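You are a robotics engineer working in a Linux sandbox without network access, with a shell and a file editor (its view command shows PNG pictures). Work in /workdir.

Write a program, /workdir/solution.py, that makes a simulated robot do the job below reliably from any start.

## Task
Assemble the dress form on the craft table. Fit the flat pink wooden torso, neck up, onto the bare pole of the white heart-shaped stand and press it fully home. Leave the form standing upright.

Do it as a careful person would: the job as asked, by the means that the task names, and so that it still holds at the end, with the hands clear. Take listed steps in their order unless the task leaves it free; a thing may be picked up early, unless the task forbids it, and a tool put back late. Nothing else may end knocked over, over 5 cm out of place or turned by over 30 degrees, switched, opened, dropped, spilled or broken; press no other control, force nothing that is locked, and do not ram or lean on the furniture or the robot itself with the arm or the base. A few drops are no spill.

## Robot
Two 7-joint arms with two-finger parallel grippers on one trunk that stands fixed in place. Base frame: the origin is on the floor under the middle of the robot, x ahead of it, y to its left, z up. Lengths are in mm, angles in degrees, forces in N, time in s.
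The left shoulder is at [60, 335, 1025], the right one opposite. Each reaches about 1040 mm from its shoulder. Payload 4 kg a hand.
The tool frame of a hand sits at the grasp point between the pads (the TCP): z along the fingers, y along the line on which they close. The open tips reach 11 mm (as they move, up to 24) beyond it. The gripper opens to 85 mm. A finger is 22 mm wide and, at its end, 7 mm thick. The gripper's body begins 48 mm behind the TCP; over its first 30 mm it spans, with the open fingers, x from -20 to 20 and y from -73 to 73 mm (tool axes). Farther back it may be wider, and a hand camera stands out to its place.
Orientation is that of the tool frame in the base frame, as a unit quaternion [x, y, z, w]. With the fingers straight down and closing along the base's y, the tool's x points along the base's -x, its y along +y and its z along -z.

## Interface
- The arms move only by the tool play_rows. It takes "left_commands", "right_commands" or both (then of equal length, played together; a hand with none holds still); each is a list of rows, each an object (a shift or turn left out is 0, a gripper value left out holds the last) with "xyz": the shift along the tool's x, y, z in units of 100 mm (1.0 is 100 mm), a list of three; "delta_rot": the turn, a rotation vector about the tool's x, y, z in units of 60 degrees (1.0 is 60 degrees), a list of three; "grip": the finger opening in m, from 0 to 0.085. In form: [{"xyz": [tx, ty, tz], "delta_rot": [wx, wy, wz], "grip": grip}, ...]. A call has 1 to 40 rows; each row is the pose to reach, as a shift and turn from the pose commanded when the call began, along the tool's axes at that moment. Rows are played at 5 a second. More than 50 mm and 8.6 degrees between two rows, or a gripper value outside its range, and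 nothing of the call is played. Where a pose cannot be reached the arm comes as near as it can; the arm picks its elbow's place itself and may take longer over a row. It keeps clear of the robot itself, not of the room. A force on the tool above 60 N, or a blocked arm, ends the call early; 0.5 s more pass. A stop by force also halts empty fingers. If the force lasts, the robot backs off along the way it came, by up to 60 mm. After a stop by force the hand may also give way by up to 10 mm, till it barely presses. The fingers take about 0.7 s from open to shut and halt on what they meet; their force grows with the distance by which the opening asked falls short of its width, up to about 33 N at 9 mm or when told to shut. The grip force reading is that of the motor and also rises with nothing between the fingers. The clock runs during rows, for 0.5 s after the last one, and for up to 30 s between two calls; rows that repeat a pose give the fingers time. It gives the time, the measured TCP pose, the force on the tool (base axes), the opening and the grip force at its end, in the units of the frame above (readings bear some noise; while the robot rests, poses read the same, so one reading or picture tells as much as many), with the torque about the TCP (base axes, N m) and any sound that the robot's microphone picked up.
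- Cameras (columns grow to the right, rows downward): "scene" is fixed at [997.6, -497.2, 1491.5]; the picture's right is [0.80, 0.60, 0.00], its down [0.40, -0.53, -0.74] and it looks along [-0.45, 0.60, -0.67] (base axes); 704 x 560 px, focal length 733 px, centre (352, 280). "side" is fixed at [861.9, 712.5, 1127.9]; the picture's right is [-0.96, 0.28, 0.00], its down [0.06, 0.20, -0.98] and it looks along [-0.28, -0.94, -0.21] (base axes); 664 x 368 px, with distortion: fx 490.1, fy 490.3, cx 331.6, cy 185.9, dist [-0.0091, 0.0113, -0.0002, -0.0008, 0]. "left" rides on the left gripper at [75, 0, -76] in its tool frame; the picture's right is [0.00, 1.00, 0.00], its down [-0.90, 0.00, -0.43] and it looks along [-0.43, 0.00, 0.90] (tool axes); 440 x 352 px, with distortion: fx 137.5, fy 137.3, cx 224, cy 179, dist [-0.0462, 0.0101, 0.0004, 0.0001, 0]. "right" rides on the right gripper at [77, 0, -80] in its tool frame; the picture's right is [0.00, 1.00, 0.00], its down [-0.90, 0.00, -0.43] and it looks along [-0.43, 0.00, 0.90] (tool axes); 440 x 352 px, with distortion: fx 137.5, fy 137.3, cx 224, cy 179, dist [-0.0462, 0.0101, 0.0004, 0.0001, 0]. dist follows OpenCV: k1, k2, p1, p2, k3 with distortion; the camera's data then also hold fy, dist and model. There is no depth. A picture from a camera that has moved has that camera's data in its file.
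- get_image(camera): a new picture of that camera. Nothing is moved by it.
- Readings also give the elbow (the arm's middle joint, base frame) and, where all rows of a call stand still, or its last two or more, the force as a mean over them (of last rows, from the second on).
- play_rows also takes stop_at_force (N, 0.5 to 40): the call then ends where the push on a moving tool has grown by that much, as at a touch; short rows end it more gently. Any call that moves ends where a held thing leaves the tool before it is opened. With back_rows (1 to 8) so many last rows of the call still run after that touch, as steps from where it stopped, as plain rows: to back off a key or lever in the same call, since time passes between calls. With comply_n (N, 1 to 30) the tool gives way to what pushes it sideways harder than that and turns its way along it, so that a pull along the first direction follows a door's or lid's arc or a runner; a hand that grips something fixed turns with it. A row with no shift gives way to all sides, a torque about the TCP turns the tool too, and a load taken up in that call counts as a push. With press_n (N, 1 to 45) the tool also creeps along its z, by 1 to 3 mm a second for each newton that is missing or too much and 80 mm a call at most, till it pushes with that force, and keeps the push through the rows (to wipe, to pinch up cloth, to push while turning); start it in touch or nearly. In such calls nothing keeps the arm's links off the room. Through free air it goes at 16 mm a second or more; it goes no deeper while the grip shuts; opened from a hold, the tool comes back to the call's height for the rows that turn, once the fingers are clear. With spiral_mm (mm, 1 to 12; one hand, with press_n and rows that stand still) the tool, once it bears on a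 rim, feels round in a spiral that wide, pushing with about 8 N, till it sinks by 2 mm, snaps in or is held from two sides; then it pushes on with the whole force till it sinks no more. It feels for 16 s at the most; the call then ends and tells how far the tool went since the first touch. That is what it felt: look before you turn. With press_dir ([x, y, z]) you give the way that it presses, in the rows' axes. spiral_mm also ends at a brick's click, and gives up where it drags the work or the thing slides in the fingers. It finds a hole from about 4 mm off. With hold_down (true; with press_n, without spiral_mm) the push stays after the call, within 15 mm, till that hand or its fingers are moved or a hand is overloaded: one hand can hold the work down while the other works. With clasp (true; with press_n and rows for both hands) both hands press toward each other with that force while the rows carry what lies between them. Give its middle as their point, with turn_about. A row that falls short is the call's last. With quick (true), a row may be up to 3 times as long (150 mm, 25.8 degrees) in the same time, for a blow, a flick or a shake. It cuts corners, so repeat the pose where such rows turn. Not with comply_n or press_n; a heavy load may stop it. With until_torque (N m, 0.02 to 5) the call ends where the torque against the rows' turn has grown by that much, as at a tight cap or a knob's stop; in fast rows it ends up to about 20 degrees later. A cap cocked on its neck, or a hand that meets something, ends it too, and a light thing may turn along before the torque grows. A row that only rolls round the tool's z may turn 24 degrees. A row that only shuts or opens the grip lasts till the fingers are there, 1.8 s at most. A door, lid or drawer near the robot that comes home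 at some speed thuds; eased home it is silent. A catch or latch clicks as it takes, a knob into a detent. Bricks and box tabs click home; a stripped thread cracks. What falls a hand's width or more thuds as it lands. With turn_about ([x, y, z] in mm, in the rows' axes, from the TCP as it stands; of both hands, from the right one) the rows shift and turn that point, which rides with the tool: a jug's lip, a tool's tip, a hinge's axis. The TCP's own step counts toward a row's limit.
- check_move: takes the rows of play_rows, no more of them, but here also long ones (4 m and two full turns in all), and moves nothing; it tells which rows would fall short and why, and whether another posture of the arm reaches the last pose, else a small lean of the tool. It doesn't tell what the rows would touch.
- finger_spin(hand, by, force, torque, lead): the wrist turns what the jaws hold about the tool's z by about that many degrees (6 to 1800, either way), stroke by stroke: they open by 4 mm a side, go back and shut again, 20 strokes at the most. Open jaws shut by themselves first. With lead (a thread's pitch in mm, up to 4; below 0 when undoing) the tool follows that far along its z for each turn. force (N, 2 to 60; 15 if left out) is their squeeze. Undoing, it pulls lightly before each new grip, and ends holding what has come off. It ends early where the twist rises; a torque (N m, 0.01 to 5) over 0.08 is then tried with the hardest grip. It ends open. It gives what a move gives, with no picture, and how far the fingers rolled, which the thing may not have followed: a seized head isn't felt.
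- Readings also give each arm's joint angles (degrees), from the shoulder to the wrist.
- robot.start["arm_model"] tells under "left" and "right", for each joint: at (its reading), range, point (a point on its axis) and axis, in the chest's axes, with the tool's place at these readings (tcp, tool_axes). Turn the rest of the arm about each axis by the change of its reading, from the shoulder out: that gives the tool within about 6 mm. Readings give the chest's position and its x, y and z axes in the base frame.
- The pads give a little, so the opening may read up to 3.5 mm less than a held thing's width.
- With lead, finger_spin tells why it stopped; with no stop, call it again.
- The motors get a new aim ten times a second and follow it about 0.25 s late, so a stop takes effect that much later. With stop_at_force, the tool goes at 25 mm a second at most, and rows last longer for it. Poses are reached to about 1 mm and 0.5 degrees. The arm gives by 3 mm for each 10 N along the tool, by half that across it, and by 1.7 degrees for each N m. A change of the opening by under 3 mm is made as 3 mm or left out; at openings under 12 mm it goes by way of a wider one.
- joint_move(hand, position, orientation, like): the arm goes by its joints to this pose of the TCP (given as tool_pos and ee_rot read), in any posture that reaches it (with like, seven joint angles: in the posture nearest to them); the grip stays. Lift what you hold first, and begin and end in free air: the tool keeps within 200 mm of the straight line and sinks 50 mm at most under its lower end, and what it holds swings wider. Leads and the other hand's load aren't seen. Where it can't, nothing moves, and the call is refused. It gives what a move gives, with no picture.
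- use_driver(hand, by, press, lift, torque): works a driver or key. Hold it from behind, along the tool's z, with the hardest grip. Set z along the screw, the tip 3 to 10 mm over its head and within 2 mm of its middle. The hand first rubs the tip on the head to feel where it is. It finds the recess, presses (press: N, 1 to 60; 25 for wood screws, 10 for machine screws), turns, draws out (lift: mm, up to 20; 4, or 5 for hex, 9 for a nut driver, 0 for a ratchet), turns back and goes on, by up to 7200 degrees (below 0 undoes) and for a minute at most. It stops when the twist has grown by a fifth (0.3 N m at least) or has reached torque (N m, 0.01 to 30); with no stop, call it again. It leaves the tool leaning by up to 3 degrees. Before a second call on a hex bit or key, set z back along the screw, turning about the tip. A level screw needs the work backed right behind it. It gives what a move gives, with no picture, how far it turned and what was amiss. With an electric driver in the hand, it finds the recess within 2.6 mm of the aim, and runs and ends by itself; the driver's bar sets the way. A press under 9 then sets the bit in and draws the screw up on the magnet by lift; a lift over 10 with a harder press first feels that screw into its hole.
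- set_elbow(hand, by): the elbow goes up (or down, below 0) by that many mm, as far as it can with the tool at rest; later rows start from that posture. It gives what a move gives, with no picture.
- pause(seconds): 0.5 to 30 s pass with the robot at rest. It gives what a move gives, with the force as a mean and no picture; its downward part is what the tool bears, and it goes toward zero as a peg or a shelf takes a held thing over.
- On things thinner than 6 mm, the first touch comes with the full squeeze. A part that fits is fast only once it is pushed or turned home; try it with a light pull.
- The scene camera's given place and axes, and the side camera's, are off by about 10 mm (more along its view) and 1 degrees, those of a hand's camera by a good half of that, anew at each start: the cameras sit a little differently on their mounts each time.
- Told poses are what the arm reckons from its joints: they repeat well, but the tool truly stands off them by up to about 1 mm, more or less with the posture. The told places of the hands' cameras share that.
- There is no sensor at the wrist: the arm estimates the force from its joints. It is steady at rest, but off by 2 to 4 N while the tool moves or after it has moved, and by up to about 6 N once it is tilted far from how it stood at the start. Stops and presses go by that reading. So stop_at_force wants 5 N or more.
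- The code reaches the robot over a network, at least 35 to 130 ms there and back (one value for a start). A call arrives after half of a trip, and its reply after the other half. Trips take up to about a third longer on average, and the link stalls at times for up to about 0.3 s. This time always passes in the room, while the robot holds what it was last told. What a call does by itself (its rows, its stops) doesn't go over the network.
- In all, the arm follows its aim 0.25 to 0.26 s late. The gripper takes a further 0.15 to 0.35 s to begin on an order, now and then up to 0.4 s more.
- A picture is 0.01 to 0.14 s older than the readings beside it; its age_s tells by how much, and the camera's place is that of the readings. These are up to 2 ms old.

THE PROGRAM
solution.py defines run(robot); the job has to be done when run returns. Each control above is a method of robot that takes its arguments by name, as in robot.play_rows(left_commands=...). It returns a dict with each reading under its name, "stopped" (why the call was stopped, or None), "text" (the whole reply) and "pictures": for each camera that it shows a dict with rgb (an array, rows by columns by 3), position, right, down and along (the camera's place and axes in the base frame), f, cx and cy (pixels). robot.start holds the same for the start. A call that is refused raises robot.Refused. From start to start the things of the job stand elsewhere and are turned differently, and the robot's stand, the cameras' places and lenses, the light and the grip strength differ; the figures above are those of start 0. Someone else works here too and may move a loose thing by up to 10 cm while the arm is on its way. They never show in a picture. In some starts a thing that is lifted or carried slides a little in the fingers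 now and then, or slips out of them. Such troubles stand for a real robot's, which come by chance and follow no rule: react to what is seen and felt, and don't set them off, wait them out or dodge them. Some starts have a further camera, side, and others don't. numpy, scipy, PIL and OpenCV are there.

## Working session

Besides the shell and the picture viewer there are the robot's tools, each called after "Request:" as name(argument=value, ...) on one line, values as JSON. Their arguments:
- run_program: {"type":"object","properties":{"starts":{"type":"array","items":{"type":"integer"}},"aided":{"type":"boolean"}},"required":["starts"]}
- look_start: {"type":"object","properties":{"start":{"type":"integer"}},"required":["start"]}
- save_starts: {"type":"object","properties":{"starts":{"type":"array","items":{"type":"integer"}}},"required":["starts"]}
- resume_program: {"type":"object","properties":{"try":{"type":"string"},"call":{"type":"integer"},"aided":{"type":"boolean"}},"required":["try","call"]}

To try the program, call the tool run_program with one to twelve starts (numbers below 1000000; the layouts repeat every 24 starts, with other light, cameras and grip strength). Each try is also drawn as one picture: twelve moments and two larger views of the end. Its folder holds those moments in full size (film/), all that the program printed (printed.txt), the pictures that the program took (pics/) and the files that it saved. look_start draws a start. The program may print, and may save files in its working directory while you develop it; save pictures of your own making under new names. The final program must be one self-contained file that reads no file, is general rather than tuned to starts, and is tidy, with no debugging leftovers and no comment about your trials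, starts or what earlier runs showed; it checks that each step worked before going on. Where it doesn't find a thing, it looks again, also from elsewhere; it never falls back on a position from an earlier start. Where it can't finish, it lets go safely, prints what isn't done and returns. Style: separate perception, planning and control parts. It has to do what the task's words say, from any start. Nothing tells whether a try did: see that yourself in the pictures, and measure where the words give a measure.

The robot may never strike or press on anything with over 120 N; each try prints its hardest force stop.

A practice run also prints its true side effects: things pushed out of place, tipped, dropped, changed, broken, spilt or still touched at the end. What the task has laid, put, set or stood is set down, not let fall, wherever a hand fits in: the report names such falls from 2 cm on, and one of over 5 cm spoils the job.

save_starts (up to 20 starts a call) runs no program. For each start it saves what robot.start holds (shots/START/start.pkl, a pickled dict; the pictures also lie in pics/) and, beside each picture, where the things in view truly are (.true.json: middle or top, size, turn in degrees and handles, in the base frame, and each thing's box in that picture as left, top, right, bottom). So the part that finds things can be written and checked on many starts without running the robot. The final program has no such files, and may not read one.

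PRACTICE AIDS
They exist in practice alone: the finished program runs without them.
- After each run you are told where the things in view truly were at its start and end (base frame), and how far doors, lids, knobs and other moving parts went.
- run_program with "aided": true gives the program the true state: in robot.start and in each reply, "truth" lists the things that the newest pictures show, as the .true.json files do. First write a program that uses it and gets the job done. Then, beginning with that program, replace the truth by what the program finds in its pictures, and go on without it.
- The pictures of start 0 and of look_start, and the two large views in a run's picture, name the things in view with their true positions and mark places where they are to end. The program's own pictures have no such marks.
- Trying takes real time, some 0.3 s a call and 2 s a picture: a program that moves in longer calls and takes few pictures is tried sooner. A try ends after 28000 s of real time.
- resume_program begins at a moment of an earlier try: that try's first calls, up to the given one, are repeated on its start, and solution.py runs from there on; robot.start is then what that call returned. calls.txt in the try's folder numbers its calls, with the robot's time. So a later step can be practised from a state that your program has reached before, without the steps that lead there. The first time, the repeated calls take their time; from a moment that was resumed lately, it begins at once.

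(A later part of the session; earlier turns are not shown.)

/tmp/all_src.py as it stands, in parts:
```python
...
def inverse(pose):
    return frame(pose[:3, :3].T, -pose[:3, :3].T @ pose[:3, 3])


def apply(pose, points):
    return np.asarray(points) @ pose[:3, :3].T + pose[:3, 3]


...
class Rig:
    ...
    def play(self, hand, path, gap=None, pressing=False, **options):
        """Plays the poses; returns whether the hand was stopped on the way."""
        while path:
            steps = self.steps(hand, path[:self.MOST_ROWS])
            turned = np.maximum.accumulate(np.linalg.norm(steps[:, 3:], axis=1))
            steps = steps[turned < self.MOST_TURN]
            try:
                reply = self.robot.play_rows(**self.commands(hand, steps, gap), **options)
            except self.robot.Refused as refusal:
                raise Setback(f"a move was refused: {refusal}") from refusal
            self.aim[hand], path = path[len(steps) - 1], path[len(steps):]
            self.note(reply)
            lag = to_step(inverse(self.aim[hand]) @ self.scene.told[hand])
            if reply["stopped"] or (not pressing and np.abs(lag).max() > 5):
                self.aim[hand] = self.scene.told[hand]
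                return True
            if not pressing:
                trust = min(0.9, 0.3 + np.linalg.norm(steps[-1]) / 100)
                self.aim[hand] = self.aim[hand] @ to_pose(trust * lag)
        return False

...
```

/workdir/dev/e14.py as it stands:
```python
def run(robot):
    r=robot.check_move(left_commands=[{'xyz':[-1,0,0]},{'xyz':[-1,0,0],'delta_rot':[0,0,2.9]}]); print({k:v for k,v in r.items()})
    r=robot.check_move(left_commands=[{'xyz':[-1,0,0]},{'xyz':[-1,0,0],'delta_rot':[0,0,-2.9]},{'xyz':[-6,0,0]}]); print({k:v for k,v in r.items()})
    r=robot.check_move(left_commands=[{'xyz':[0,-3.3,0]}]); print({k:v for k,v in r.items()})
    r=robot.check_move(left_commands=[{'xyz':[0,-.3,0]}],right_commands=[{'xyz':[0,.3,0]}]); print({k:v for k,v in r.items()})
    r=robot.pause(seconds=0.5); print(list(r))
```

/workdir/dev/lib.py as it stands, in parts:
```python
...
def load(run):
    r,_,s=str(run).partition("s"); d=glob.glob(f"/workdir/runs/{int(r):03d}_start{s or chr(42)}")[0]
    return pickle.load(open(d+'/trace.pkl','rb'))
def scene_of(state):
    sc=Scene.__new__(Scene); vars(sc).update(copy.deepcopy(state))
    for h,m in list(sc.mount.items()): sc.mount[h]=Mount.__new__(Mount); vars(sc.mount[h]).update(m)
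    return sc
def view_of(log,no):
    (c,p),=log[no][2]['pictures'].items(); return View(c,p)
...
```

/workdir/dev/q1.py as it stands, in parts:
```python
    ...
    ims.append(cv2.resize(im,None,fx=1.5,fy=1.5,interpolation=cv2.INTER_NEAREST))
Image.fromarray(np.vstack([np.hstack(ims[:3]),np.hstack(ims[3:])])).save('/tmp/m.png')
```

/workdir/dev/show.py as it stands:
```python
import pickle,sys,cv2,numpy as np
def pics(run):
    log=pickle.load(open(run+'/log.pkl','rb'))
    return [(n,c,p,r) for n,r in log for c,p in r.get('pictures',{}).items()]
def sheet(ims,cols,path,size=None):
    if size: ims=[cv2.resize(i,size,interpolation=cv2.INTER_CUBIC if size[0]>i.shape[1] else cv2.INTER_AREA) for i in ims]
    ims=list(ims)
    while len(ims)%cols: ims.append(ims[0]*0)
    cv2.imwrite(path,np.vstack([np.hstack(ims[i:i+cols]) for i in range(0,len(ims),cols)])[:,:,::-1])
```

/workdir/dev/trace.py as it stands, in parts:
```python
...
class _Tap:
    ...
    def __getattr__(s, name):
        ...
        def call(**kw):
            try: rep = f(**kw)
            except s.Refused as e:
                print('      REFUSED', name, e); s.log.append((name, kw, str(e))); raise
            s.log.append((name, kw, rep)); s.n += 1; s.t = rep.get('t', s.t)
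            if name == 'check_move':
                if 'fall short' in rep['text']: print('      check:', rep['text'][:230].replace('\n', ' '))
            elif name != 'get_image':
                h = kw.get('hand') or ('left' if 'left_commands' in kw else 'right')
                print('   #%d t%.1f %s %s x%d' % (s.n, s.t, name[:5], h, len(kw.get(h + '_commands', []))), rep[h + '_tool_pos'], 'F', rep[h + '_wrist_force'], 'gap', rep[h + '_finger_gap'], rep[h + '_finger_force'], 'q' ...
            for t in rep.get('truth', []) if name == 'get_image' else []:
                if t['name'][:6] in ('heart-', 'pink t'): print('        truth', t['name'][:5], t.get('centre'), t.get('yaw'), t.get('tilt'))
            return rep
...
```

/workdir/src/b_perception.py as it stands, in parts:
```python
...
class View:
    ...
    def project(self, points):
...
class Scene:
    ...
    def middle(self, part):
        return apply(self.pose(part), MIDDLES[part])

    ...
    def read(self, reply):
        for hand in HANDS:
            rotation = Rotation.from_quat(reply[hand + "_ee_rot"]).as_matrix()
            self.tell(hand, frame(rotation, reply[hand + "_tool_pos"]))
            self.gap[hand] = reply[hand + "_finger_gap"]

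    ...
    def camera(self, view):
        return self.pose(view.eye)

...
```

View /workdir/runs/037_start17/film.png

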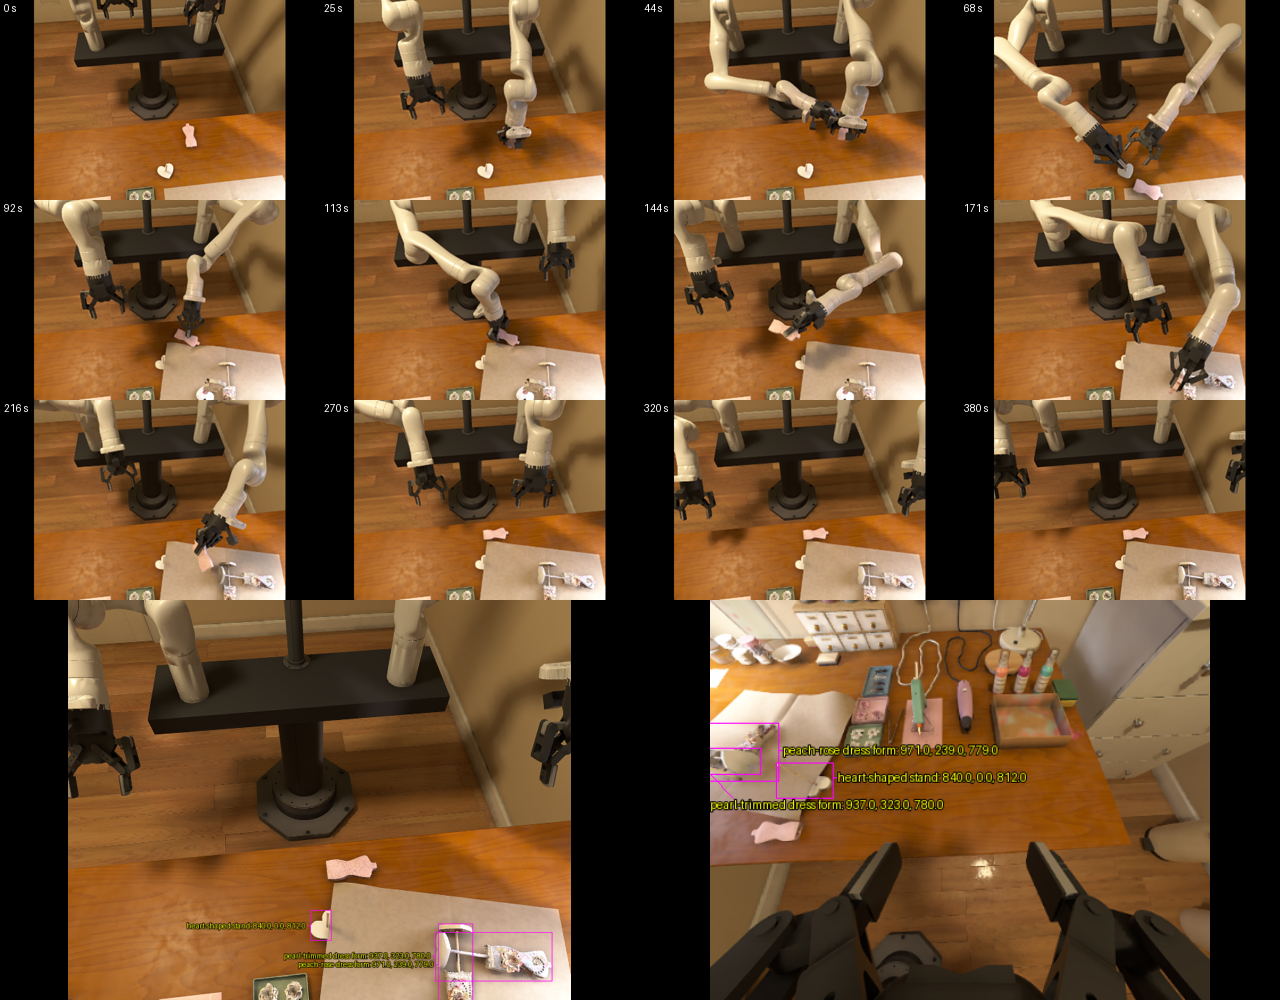

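```bash
cd /workdir/dev; python - <<'E'
import glob,re
for f in sorted(glob.glob('/workdir/runs/0[23]*/trace.txt')):
    if f.split('/')[-2][:3] in ('023','024','025','037'): continue
    L=open(f).read().splitlines()
    for i,l in enumerate(L):
        if l.startswith('Setback: the torso slipped') and not any('EXPERIMENT drop' in x for x in L[max(0,i-9):i]):
            ph=[x for x in L[i-3:i] if 'SETBACK' in x][0].split()[2]
            pl=[x for x in L[:i] if ' play_ ' in x][-1]
            pos=re.search(r'\[.*?\]',pl).group(0); gap=re.search(r'gap \S+',pl).group(0)
            nxt=[j for j in range(i,len(L)) if re.match(r'>> (pick|nudge|slide_n|let_go)',L[j])][0]
            fit=[x for x in L[i:nxt] if re.search(r'torso (0\.[89]|1\.0)',x)]
            print(f.split('/')[-2],ph,pos,'->',re.search(r'\[.*?\]',fit[-1]).group(0) if fit else None,L[nxt][3:16])
E
python - <<'E'
from lib import *
ims=[]
for run in ('37s4','37s13','37s7'):
    log,fits=load(run)
    drop=[i for i,(n,k,r) in enumerate(log) if n=='play_rows' and 'grip' in (k.get('left_commands') or k.get('right_commands'))[0] and abs((k.get('left_commands') or k.get('right_commands'))[0]['grip']-0.04)<1e-6][0]
    nos=sorted({f[0] for f in fits if f[0]>drop})[:3]
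    for no in nos:
        f=[f for f in fits if f[0]==no][-1]; sc=scene_of(f[5]); v=view_of(log,no)
        c=v.project(apply(inverse(sc.camera(v)),sc.middle('stand')+[0,0,20]))
        im=cv2.resize(cv2.getRectSubPix(v.rgb.astype('u1'),(160,120),tuple(c)),None,fx=4,fy=4,interpolation=cv2.INTER_CUBIC)
        cv2.putText(im,f'{run} #{no}',(5,18),0,.6,(255,255,255),2); ims.append(im)
sheet(ims,3,'/tmp/m.png')
E
awk '/EXPERIMENT drop/{p=1} p' ../runs/037_start7/trace.txt | grep -v 'spot \|torso 0\.[0-6]' | cut -c1-170 | awk '/>> (nudge|pick|pass)|SETB|truth/' | uniq | head -60
```

```text
021_start5 pass_over [766.9, 151.4, 859.6] -> [742.85 113.12 766.  ] pick ['left']
022_start10 present [794.1, -180.9, 956.7] -> [ 754.07 -120.86  765.74] pick ['right'
022_start16 present [767.5, -8.4, 956.3] -> [803.38  23.08 765.5 ] pick ['left']
022_start19 pass_over [795.5, 172.6, 869.3] -> [778.68 175.43 765.89] pick ['left']
027_start14 pick [854.0, 129.5, 815.8] -> [822.57 132.37 767.09] pick ['left']
028_start57 present [806.9, -94.0, 965.4] -> [899.94 -90.97 765.97] slide_nearer 
028_start57 pass_over [833.8, 92.3, 871.6] -> [809.85  96.32 766.16] pick ['left']
028_start58 pick [759.6, 81.3, 813.8] -> [724.75  78.94 765.16] pick ['left']
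028_start58 present [783.7, -164.8, 963.4] -> [820.45 -78.02 765.72] slide_nearer 
028_start58 pass_over [790.2, -13.9, 860.1] -> [780.9  -50.08 765.94] pick ['left']
029_start60 pick [809.4, 130.8, 814.4] -> [776.2  130.5  765.41] pick ['left']
029_start60 present [819.4, 16.1, 964.2] -> [871.92  22.74 765.77] slide_nearer 
029_start60 pass_over [830.0, 82.7, 865.5] -> [803.75  43.88 766.01] pick ['left']
029_start64 present [762.9, -17.0, 963.4] -> [749.86  27.72 766.43] pick ['left']
029_start68 present [873.0, -123.2, 962.0] -> [956.82 -25.89 765.8 ] slide_nearer 
029_start68 pass_over [725.9, 120.2, 920.8] -> [795.92 -21.86 765.45] pick ['right'
029_start71 pick [808.4, 177.7, 815.2] -> [777.33 179.01 766.85] pick ['left']
033_start1000 pick [791.9, -212.1, 813.9] -> [ 776.22 -238.44  765.88] pick ['right'
033_start1000 pass_over [786.3, -231.2, 844.0] -> [ 772.55 -237.54  765.62] pick ['right'
034_start2 fit_torso [767.5, -179.6, 850.9] -> [ 826.77 -116.55  766.21] pick ['right'
034_start5 pick [769.9, -133.4, 812.8] -> [ 749.24 -154.82  766.42] pick ['right'
035_start12 pick [806.8, 130.5, 815.1] -> [773.08 130.23 765.69] pick ['left']
035_start14 fit_torso [821.0, -29.7, 874.6] -> [867.18   6.04 786.2 ] nudge [] t87.
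035_start14 pick [865.6, 44.9, 815.0] -> [836.08  55.58 767.13] pick ['left']
035_start14 pick [865.4, 44.2, 815.2] -> [841.98  53.7  767.12] nudge [] t177
035_start14 present [811.7, -79.3, 966.4] -> [870.43 -33.73 766.98] nudge [] t244
035_start14 present [829.2, -255.4, 966.0] -> [ 942.04 -162.88  766.92] nudge [] t321
035_start9 fit_torso [787.8, 59.5, 894.5] -> [844.99  35.16 765.71] nudge [] t59.
036_start15 pick [853.9, 129.1, 814.6] -> [824.08 128.02 765.69] pick ['left']
036_start15 pass_over [842.3, 132.1, 871.6] -> [840.72 128.35 765.57] pick ['left']
<< SETBACK thread the torso slipped out of the fingers
<< SETBACK fit_torso the torso slipped out of the fingers
        truth heart [901.0, -124.0, 812.0] -141.0 0
        truth pink  [936.0, -69.0, 771.0] -60.0 94
        truth heart [901.0, -124.0, 812.0] -141.0 0
        truth pink  [936.0, -69.0, 771.0] -60.0 94
        truth heart [901.0, -124.0, 812.0] -141.0 0
        truth pink  [936.0, -69.0, 771.0] -60.0 94
        truth heart [901.0, -124.0, 812.0] -141.0 0
        truth pink  [936.0, -69.0, 771.0] -60.0 94
        truth heart [901.0, -124.0, 812.0] -141.0 0
        truth pink  [936.0, -69.0, 771.0] -60.0 94
        truth heart [901.0, -124.0, 812.0] -141.0 0
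        truth pink  [936.0, -69.0, 771.0] -60.0 94
        truth heart [901.0, -124.0, 812.0] -141.0 0
        truth pink  [936.0, -69.0, 771.0] -60.0 94
        truth heart [901.0, -124.0, 812.0] -141.0 0
        truth pink  [936.0, -69.0, 771.0] -60.0 94
>> nudge [] t120.7
        truth heart [901.0, -124.0, 812.0] -141.0 0
        truth pink  [936.0, -69.0, 771.0] -60.0 94
        truth heart [743.0, -123.0, 812.0] -139.0 0
        truth pink  [774.0, -67.0, 771.0] -57.0 94
        truth heart [743.0, -123.0, 812.0] -139.0 0
        truth pink  [774.0, -67.0, 771.0] -57.0 94
        truth heart [743.0, -123.0, 812.0] -139.0 0
        truth pink  [774.0, -67.0, 771.0] -57.0 94
>> nudge [] t149.9
        truth heart [743.0, -123.0, 812.0] -139.0 0
        truth pink  [774.0, -67.0, 771.0] -57.0 94
        truth heart [745.0, -108.0, 812.0] -142.0 0
        truth pink  [774.0, 51.0, 766.0] -77.0 90
        truth heart [745.0, -108.0, 812.0] -142.0 0
        truth pink  [774.0, 51.0, 766.0] -77.0 90
        truth heart [745.0, -108.0, 812.0] -142.0 0
        truth pink  [774.0, 51.0, 766.0] -77.0 90
>> pick ['left'] t177.4
<< SETBACK pick the left arm finds no way
<< SETBACK fetch the left arm finds no way
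        truth heart [745.0, -108.0, 812.0] -142.0 0
        truth pink  [774.0, 51.0, 766.0] -77.0 90
        truth heart [745.0, -108.0, 812.0] -142.0 0
        truth pink  [774.0, 51.0, 766.0] -77.0 90
>> pick ['left'] t190.1
        truth heart [745.0, -108.0, 812.0] -142.0 0
        truth pink  [774.0, 51.0, 766.0] -77.0 90
        truth heart [745.0, -108.0, 812.0] -142.0 0
        truth pink  [774.0, 51.0, 766.0] -77.0 90
>> pass_over [] t214.0
        truth heart [745.0, -108.0, 812.0] -142.0 0
        truth pink  [757.0, 99.0, 853.0] -150.0 90
        truth heart [745.0, -108.0, 812.0] -142.0 0
        truth pink  [757.0, 99.0, 853.0] -150.0 90
        truth heart [745.0, -108.0, 812.0] -142.0 0
        truth pink  [757.0, 99.0, 853.0] -150.0 90
        truth heart [745.0, -108.0, 812.0] -142.0 0
        truth pink  [746.0, -108.0, 948.0] -142.0 0
        truth heart [745.0, -108.0, 812.0] -142.0 0
        truth pink  [746.0, -108.0, 948.0] -142.0 0
        truth heart [745.0, -108.0, 812.0] -142.0 0
```

View /tmp/m.png

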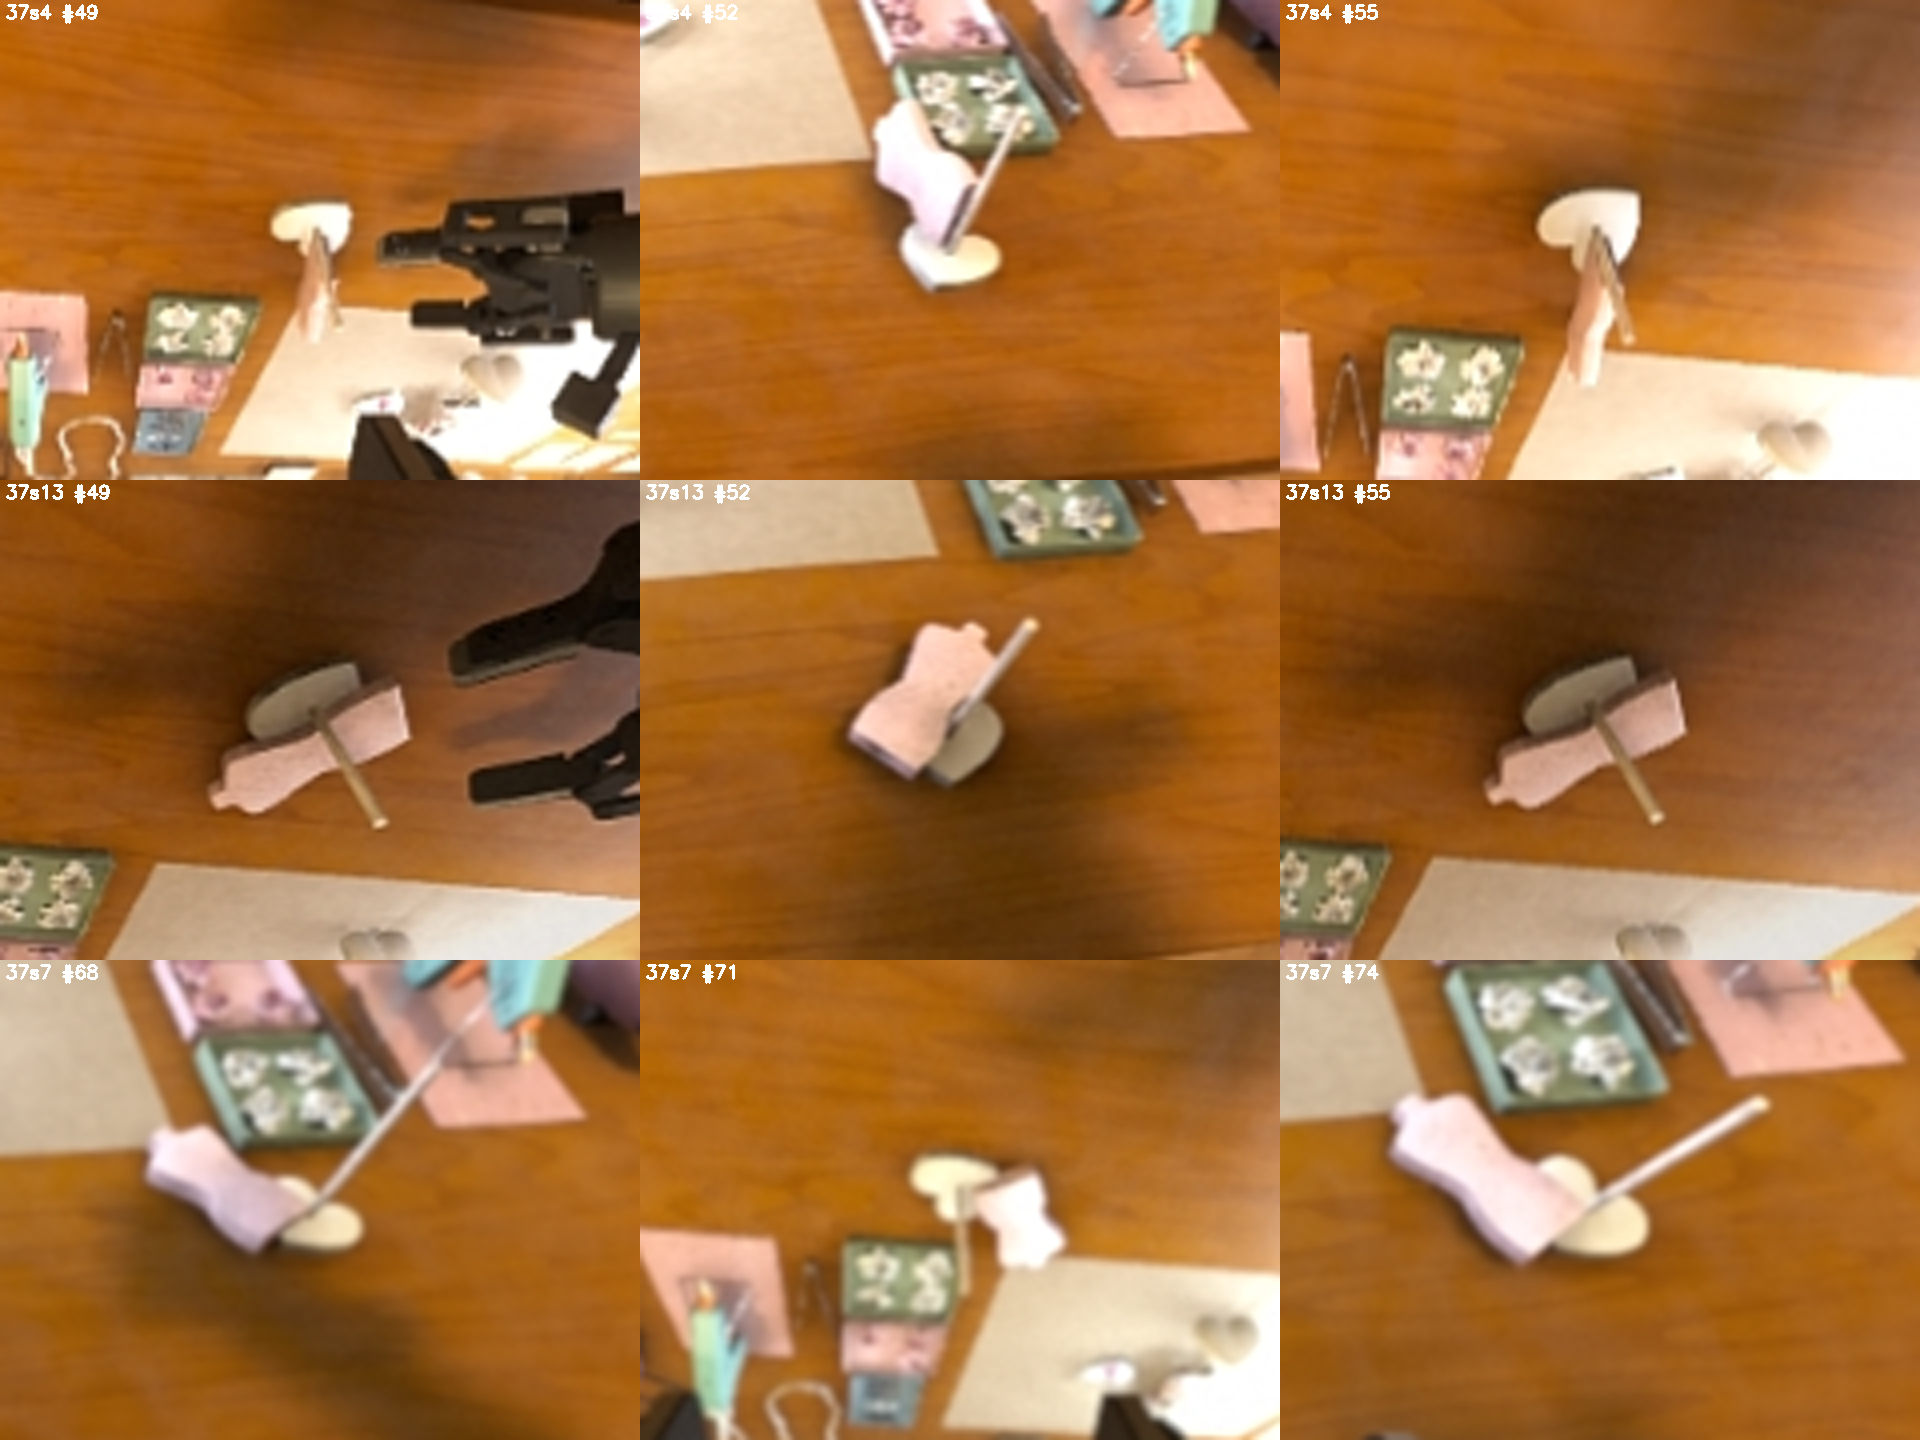

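```bash
cd /workdir && ls && wc -l src/*.py && cat dev/build.sh && cat src/e_task.py
```

```text
__pycache__
dev
pics
runs
shots
solution.py
solution_v5.py
src
src_v1
src_v2
src_v3
src_v4
src_v5
start0
  180 src/a_geometry.py
  487 src/b_perception.py
  359 src/c_planning.py
  148 src/d_control.py
  391 src/e_task.py
 1565 total
#!/bin/bash
# build.sh [final | EXPERIMENT_FILE]
cd /workdir; cat src/[a-e]_*.py > solution.py
if [ "$1" != final ]; then [ -n "$1" ] && cat dev/$1 >> solution.py; cat dev/trace.py >> solution.py; fi
python -m py_compile solution.py && wc -l solution.py
# ---------------------------------------------------------------------- task

class Job:
    """The steps of the assembly; each checks its outcome and raises Setback if it failed."""

    PRESS_FORCE, NECK_FORCE, FIRM = 20.0, 32.0, 14.0
    SEARCH_PLACES = ((800, 170), (960, 130), (690, 140), (850, 400))
    MOST_SETBACKS, MOST_IN_A_ROW = 16, 5

    def __init__(self, robot):
        self.rig = Rig(robot)
        self.scene, self.planner = self.rig.scene, self.rig.planner
        self.dip = None             # how steeply the hand that fits the torso is to hold it
        self.pressed_home = False

    def hole_offset(self):
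        """Where the mouth of the hole is, from the top of the pole."""
        return self.scene.pose("torso")[:3, 3] - self.scene.pole_top()

    def look(self, hand, parts=("stand", "torso")):
        """Takes a picture; returns which of the parts it shows."""
        view = self.rig.view(hand)
        return {part for part in parts if self.scene.track(view, part)}

    def step_aside(self, hand, *places):
        """Takes a free hand up and out of the way of work at these places."""
        side, tool = SIDE[hand], self.scene.pose(hand)
        beyond = max(side * place[1] for place in places) + 230
        if side * tool[1, 3] < beyond or tool[2, 3] < self.scene.pole_top()[2] + 60:
            place = (min(place[0] for place in places), side * beyond)
            self.rig.travel(hand, self.planner.lookout(hand, place), FULLY_OPEN)

    # Getting the torso into the hand that fits it

    def survey(self):
        """Looks over the table from more and more places until both parts are found.

        The hand that is more in the other's way goes first.
        """
        outward = {hand: SIDE[hand] * self.planner.wrist(self.scene.pose(hand))[1]
                   for hand in HANDS}
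        seen = set()
        for x, y in self.SEARCH_PLACES:
            for hand in sorted(HANDS, key=outward.get):
                self.rig.travel(hand, self.planner.lookout(hand, (x, SIDE[hand] * y)), FULLY_OPEN)
                seen |= self.look(hand)
            if len(seen) == 2:
                return
        raise Setback("cannot find the " + " or the ".join({"stand", "torso"} - seen))

    def close_on(self, hand, hold, grasp):
        """Shuts the fingers; backs out if the torso is not between them as planned."""
        rig = self.rig
        former, rig.hold = rig.hold, None       # the other hand may lose it to this one
        if abs(rig.grip(hand, 0) - hold.width) > 4:
            rig.hold = former
            rig.grip(hand, hold.opening)
            rig.move(hand, self.scene.pose(hand) @ shift(z=-70))
            raise Setback("the fingers did not close on the torso")
        self.scene.place("torso", hand, inverse(grasp), hold.doubt, hold.place)
        rig.hold = hold

    def hover(self, hand):
        """Comes down over the lying torso, looking again at each stop; returns the grasp."""
        for back in (110, 40, 40, 40):
            before = self.scene.pose("torso")
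            plan = self.planner.pick(hand, before, self.dip)
            if plan is None:
                raise Setback("the torso is out of reach")
            self.rig.travel(hand, before @ plan[1] @ shift(z=-back), HIPS.opening)
            if "torso" not in self.look(hand):
                raise Setback("the torso is not where it was")
            moved = to_step(inverse(before) @ self.scene.pose("torso"))
            if back < 50 and np.abs(moved).max() < 5:
                return plan[1]
        raise Setback("the torso does not lie still")

    def pick(self, hand):
        """Lifts the torso off the table by its hips."""
        rig, scene = self.rig, self.scene
        self.step_aside(OTHER[hand], scene.middle("torso"))
        grasp = self.hover(hand)
        tool = scene.pose("torso") @ grasp
        rig.move(hand, tool @ shift(z=-14))
        rig.touch(hand, shift(z=-12) @ tool @ shift(z=-3))
        if not -11 < scene.pose(hand)[2, 3] - tool[2, 3] < 3:
            rig.move(hand, tool @ shift(z=-70))
            raise Setback("the fingers did not come down on the table")
        scene.feel_table(hand)
        growth = tip_reach(HIP_WIDTH) - tip_reach(scene.gap[hand])
        rig.move(hand, shift(z=scene.pose(hand)[2, 3] + growth - tool[2, 3]) @ tool)
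        self.close_on(hand, HIPS, grasp)
        rig.move(hand, shift(z=30) @ scene.pose(hand), 12)

    def look_closer(self, hand, tool, gap):
        """Looks at the resting torso from this pose; returns the small shift that it shows.

        Seen edge on it may not show, so the other hand's camera may stand in.
        """
        scene, before = self.scene, self.scene.middle("torso")
        self.rig.travel(hand, self.planner.drawn_in(hand, tool), gap)
        seen = any("torso" in self.look(viewer) for viewer in (hand, OTHER[hand]))
        if not seen or np.linalg.norm(scene.middle("torso") - before) > 10:
            raise Setback("the torso is not where it was")
        return shift(*scene.middle("torso") - before)

    def pick_standing(self, hand, grasp):
        """Takes the torso that stands neck up on the table by its faces."""
        rig, scene = self.rig, self.scene
        self.step_aside(OTHER[hand], scene.middle("torso"))
        self.look_closer(hand, shift(z=60) @ scene.pose("torso") @ grasp @ shift(z=-100),
                         FACES.opening)
        rig.travel(hand, scene.pose("torso") @ grasp @ shift(z=-90))
        rig.move(hand, scene.pose("torso") @ grasp, 8)
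        self.close_on(hand, FACES, grasp)

    def nudge(self, plan):
        """Moves the torso with closed fingertips: tips it off its edge, or slides it if flat."""
        rig, scene = self.rig, self.scene
        if plan is None:
            raise Setback("the torso is out of reach")
        _, hand, tool, way = plan
        start = scene.middle("torso")
        self.step_aside(OTHER[hand], start, start + way)
        tool = self.look_closer(hand, shift(z=130) @ tool @ shift(z=-60), FULLY_OPEN) @ tool
        rig.grip(hand, 0)
        rig.travel(hand, shift(z=25) @ tool)
        if scene.on_edge():
            rig.touch(hand, tool)
            rig.touch(hand, shift(*way) @ scene.pose(hand))
        else:
            rig.touch(hand, shift(z=-8) @ tool)
            rig.wipe(hand, shift(*way) @ scene.pose(hand))
        rig.lift_off(hand, 80)
        scene.forget("torso")
        rig.travel(hand, self.planner.lookout(hand, (start + way)[:2]), FULLY_OPEN)
        if "torso" in self.look(hand) and np.linalg.norm(scene.middle("torso") - start) < 20:
            raise Setback("the torso does not give way to the fingertips")

    def fetch(self):
        """Finds both parts and picks the torso up, or nudges it to where that can be done."""
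        scene, planner = self.scene, self.planner
        self.survey()
        if scene.parent["torso"] == "stand":
            return
        planner.inland = planner.inland or scene.middle("torso")[0]
        partners = planner.partners()
        if not partners:
            raise Setback("the stand is out of reach")
        if scene.on_edge():
            plan = planner.regrasp()
            if plan:
                self.pick_standing(*plan[1:])
            else:
                self.nudge(planner.toppling())
        else:
            plan = planner.roles(scene.pose("torso"), partners)
            if plan:
                _, giver, self.dip = plan
                self.pick(giver)
            else:
                self.nudge(planner.sliding(partners))

    def pass_over(self):
        """The free hand takes the torso by its faces, then the other lets go."""
        rig, scene, giver = self.rig, self.scene, self.rig.holder()
        taker = OTHER[giver]
        meeting, grasp = self.planner.meeting(giver, self.dip)
        self.step_aside(taker, meeting[:3, 3], scene.middle("torso"))
        rig.travel(giver, meeting @ scene.grasp())
        scene.loosen("torso", HIPS.doubt, HIPS.place)
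        if "torso" not in self.look(giver):
            raise Setback("the torso has turned in the fingers")
        rig.travel(taker, shift(z=60) @ meeting @ grasp @ shift(z=-100), FACES.opening)
        self.look(taker, ["torso"])
        rig.travel(taker, scene.pose("torso") @ grasp @ shift(z=-90))
        rig.move(taker, scene.pose("torso") @ grasp, 12)
        self.close_on(taker, FACES, grasp)
        rig.grip(giver, FULLY_OPEN)
        rig.move(giver, scene.pose(giver) @ shift(z=-70))
        self.look(giver)

    # Fitting it

    def over_pole(self, heading, rise, offset=(0, 0, 0)):
        """The tool's pose with the torso neck up, its hole this far from the pole's top."""
        grasp = self.scene.grasp()
        return upright(self.scene.pole_top() + rise * UP + offset, heading, grasp) @ grasp

    def present(self):
        """Brings the torso neck up over the pole, and the free hand's camera beside it."""
        rig, scene, holder = self.rig, self.scene, self.rig.holder()
        viewer = OTHER[holder]
        for _ in range(4):
            plan = self.planner.fitting(holder, scene.grasp())
            if plan is None:
                raise Setback("the stand is out of reach with this grasp")
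            heading, top = plan[1], scene.pole_top()
            self.step_aside(viewer, top, scene.middle("torso"))
            above = self.over_pole(heading, 25)
            rise = max(above[2, 3] - scene.pose(holder)[2, 3], 0)
            rig.move(holder, shift(z=rise) @ scene.pose(holder), 15)
            rig.travel(holder, above)
            tool = self.planner.viewpoint(viewer, heading)
            rig.travel(viewer, shift(z=70) @ tool @ shift(z=-70), FULLY_OPEN)
            scene.loosen("stand", (2, 2, 0, 0, 0, 2))
            if not self.look(viewer, ["stand"]):
                self.seek_stand(viewer)
            elif np.linalg.norm(scene.pole_top() - top) < 10:
                rig.move(viewer, tool)
                return heading
        raise Setback("the stand does not stay in its place")

    def seek_stand(self, hand):
        """Looks round the stand's last place, from high above the held torso."""
        for offset in ((0, 60), (0, -60), (-100, 0), (100, 0), (0, 200), (0, -200)):
            tool = self.planner.lookout(hand, self.scene.pole_top()[:2] + offset, 380)
            if self.planner.clearance(hand, tool, FULLY_OPEN) > 25:
                self.rig.travel(hand, tool)
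                if self.look(hand, ["stand"]):
                    return
        raise Setback("cannot find the stand")

    def watch(self):
        """Measures the hole against the pole anew, with each hand's camera across the other's."""
        scene, holder = self.scene, self.rig.holder()
        top = scene.pole_top()
        scene.loosen("torso", (1.5, 1.5, 0.3, 0.1, 0.1, 2.5), FACES.place)
        scene.loosen("stand", (1.5, 1.5, 0, 0, 0, 1))
        scene.place(OTHER[holder], None, np.eye(4), (1, 1, 1, 0.3, 0.3, 0.3))
        across, along = self.rig.view(OTHER[holder]), self.rig.view(holder)
        if not scene.track(across, "stand") or np.linalg.norm(scene.pole_top() - top) > 15:
            raise Setback("the stand is not where it was")
        if not scene.track(across, "torso"):
            scene.loosen("torso", (5, 5, 0, 0, 0, 12), FACES.place)
            if not scene.track(across, "torso"):
                raise Setback("the torso is not in the fingers as it was")
        for part in ("stand", "torso"):
            scene.fit(along, part)

    def tap(self, heading, offset):
        """Lowers the torso lightly; returns whether the pole slid into the hole."""
        rig, holder = self.rig, self.rig.holder()
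        rig.move(holder, self.over_pole(heading, 2.5, offset), 3)
        for depth in (3, 6, 9):
            rig.push(holder, self.over_pole(heading, -depth, offset))
            if self.hole_offset()[2] > 1.6 - depth:
                return False
        self.watch()
        return self.hole_offset()[2] < -6 and np.linalg.norm(self.hole_offset()[:2]) < 3

    def thread(self, heading):
        """Gets the pole into the hole, measuring before each try."""
        rig, holder = self.rig, self.rig.holder()
        self.watch()
        rig.move(holder, self.over_pole(heading, 6), 6)
        for offset in tap_offsets():
            self.watch()
            if self.tap(heading, apply(turn(z=heading), offset)):
                return
            rig.push(holder, shift(z=5 - self.hole_offset()[2]) @ self.scene.pose(holder), 3)
        raise Setback("the pole does not find the hole")

    def press(self, hand, limit):
        """Pushes straight down, firmly past the fit's snap or up to the limit; eases off."""
        rig = self.rig
        heard, start, rest = len(rig.sounds), self.scene.pose(hand), rig.force(hand)[2]
        for travel in np.arange(12, limit + 14, 4):
            rig.push(hand, shift(z=-travel) @ start)
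            self.pressed_home = any("snap" in s or "click" in s for s in rig.sounds[heard:])
            sunk = start[2, 3] - self.scene.pose(hand)[2, 3]
            force = rig.force(hand)[2] - rest
            if force > (self.FIRM if self.pressed_home else limit) or sunk > 10:
                break
        rig.push(hand, shift(z=-sunk) @ start, 4)
        return force

    def fit_torso(self):
        """Sets the torso on the pole, presses it home and lets go."""
        rig, scene, holder = self.rig, self.scene, self.rig.holder()
        heading = self.present()
        self.thread(heading)
        seated = upright(scene.pole_top() - HOLE_DEPTH * UP, heading, scene.grasp())
        scene.rest("torso", "stand", inverse(scene.pose("stand")) @ seated)
        rig.hold = None
        self.press(holder, self.PRESS_FORCE)
        rig.grip(holder, FACES.opening)
        rig.move(holder, scene.pose(holder) @ shift(z=-70), 12)

    def press_neck(self):
        """Presses on the neck with the side of the closed fingers, which cannot slip off it."""
        rig = self.rig
        neck = apply(self.scene.pose("torso"), [0, TORSO_LENGTH, 0])
        hand, tool = self.planner.neck_press(neck)
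        self.step_aside(OTHER[hand], neck)
        rig.travel(hand, shift(z=20) @ tool, 0)
        rig.move(hand, shift(z=2) @ tool, 5)
        if self.press(hand, self.NECK_FORCE) > self.NECK_FORCE - 4:
            self.pressed_home = True
        rig.move(hand, shift(z=20) @ tool, 5)
        rig.move(hand, shift(z=20) @ tool @ shift(z=-90))

    def inspect(self):
        """Whether the form stands upright with the torso home on its pole."""
        scene = self.scene
        scene.loosen("stand", (2, 2, 0, 0, 0, 2))
        seen = self.look("left") | self.look("right")
        if (len(seen) < 2 or self.hole_offset()[2] > -8
                or angle_between(scene.pose("torso")[:3, 1], UP) > 8):
            scene.forget("torso")
            raise Setback("the torso is not seen on the pole")
        return self.pressed_home

    # The whole job

    def release(self, way):
        """Lowers the holding hand this way until it or the torso is down, and lets go."""
        rig, scene, holder = self.rig, self.scene, self.rig.holder()
        rig.touch(holder, shift(*way) @ scene.pose(holder))
        opening, rig.hold = rig.hold.width + 14, None
        scene.forget("torso")
        rig.grip(holder, opening)
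        rig.move(holder, shift(z=10) @ scene.pose(holder) @ shift(z=-80), 8)

    def put_back(self):
        """Lays the held torso on the table again."""
        rig, scene, holder = self.rig, self.scene, self.rig.holder()
        rig.move(holder, shift(z=25) @ scene.pose(holder), 8)
        plan = self.planner.laying(holder)
        if plan is None:
            raise Setback("no place to lay the torso down")
        _, tool, way = plan
        self.step_aside(OTHER[holder], tool[:3, 3], scene.middle("torso"))
        rig.travel(holder, tool)
        self.release(way)

    def withdraw(self):
        """Takes both hands back and up."""
        for hand in HANDS:
            tool = shift(z=40) @ self.scene.pose(hand) @ shift(z=-60)
            with contextlib.suppress(Setback):
                self.rig.move(hand, self.planner.drawn_in(hand, tool))

    def advance(self, setbacks_in_a_row):
        """Does the next step that the state of things calls for; returns whether all is done."""
        if self.rig.hold and setbacks_in_a_row >= 2:
            self.put_back()
        elif self.rig.hold is FACES:
            self.fit_torso()
        elif self.rig.hold is HIPS:
            self.pass_over()
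        elif self.scene.parent.get("torso") != "stand":
            self.fetch()
        elif self.inspect():
            return True
        else:
            self.press_neck()
        return False

    def assemble(self):
        """Works until the form is seen assembled or the setbacks pile up; returns which."""
        setbacks = in_a_row = 0
        for _ in range(4 * self.MOST_SETBACKS):
            try:
                if self.advance(in_a_row):
                    return True
                in_a_row = 0
            except Setback as setback:
                print("Setback:", setback)
                setbacks, in_a_row = setbacks + 1, in_a_row + 1
                if setbacks >= self.MOST_SETBACKS or in_a_row >= self.MOST_IN_A_ROW:
                    break
        return False

    def let_go(self):
        """Sets a held torso down, in a good place if there is one, and clears the hands."""
        with contextlib.suppress(Setback):
            if self.rig.hold:
                self.put_back()
        with contextlib.suppress(Setback):
            if self.rig.hold:
                self.release((TABLE_HEIGHT - self.scene.middle("torso")[2]) * UP)
        self.withdraw()


def run(robot):
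    job = Job(robot)
    done = job.assemble()
    job.let_go()
    print("The dress form is assembled." if done else
          "Not done: the torso is not pressed home on the stand's pole.")
```

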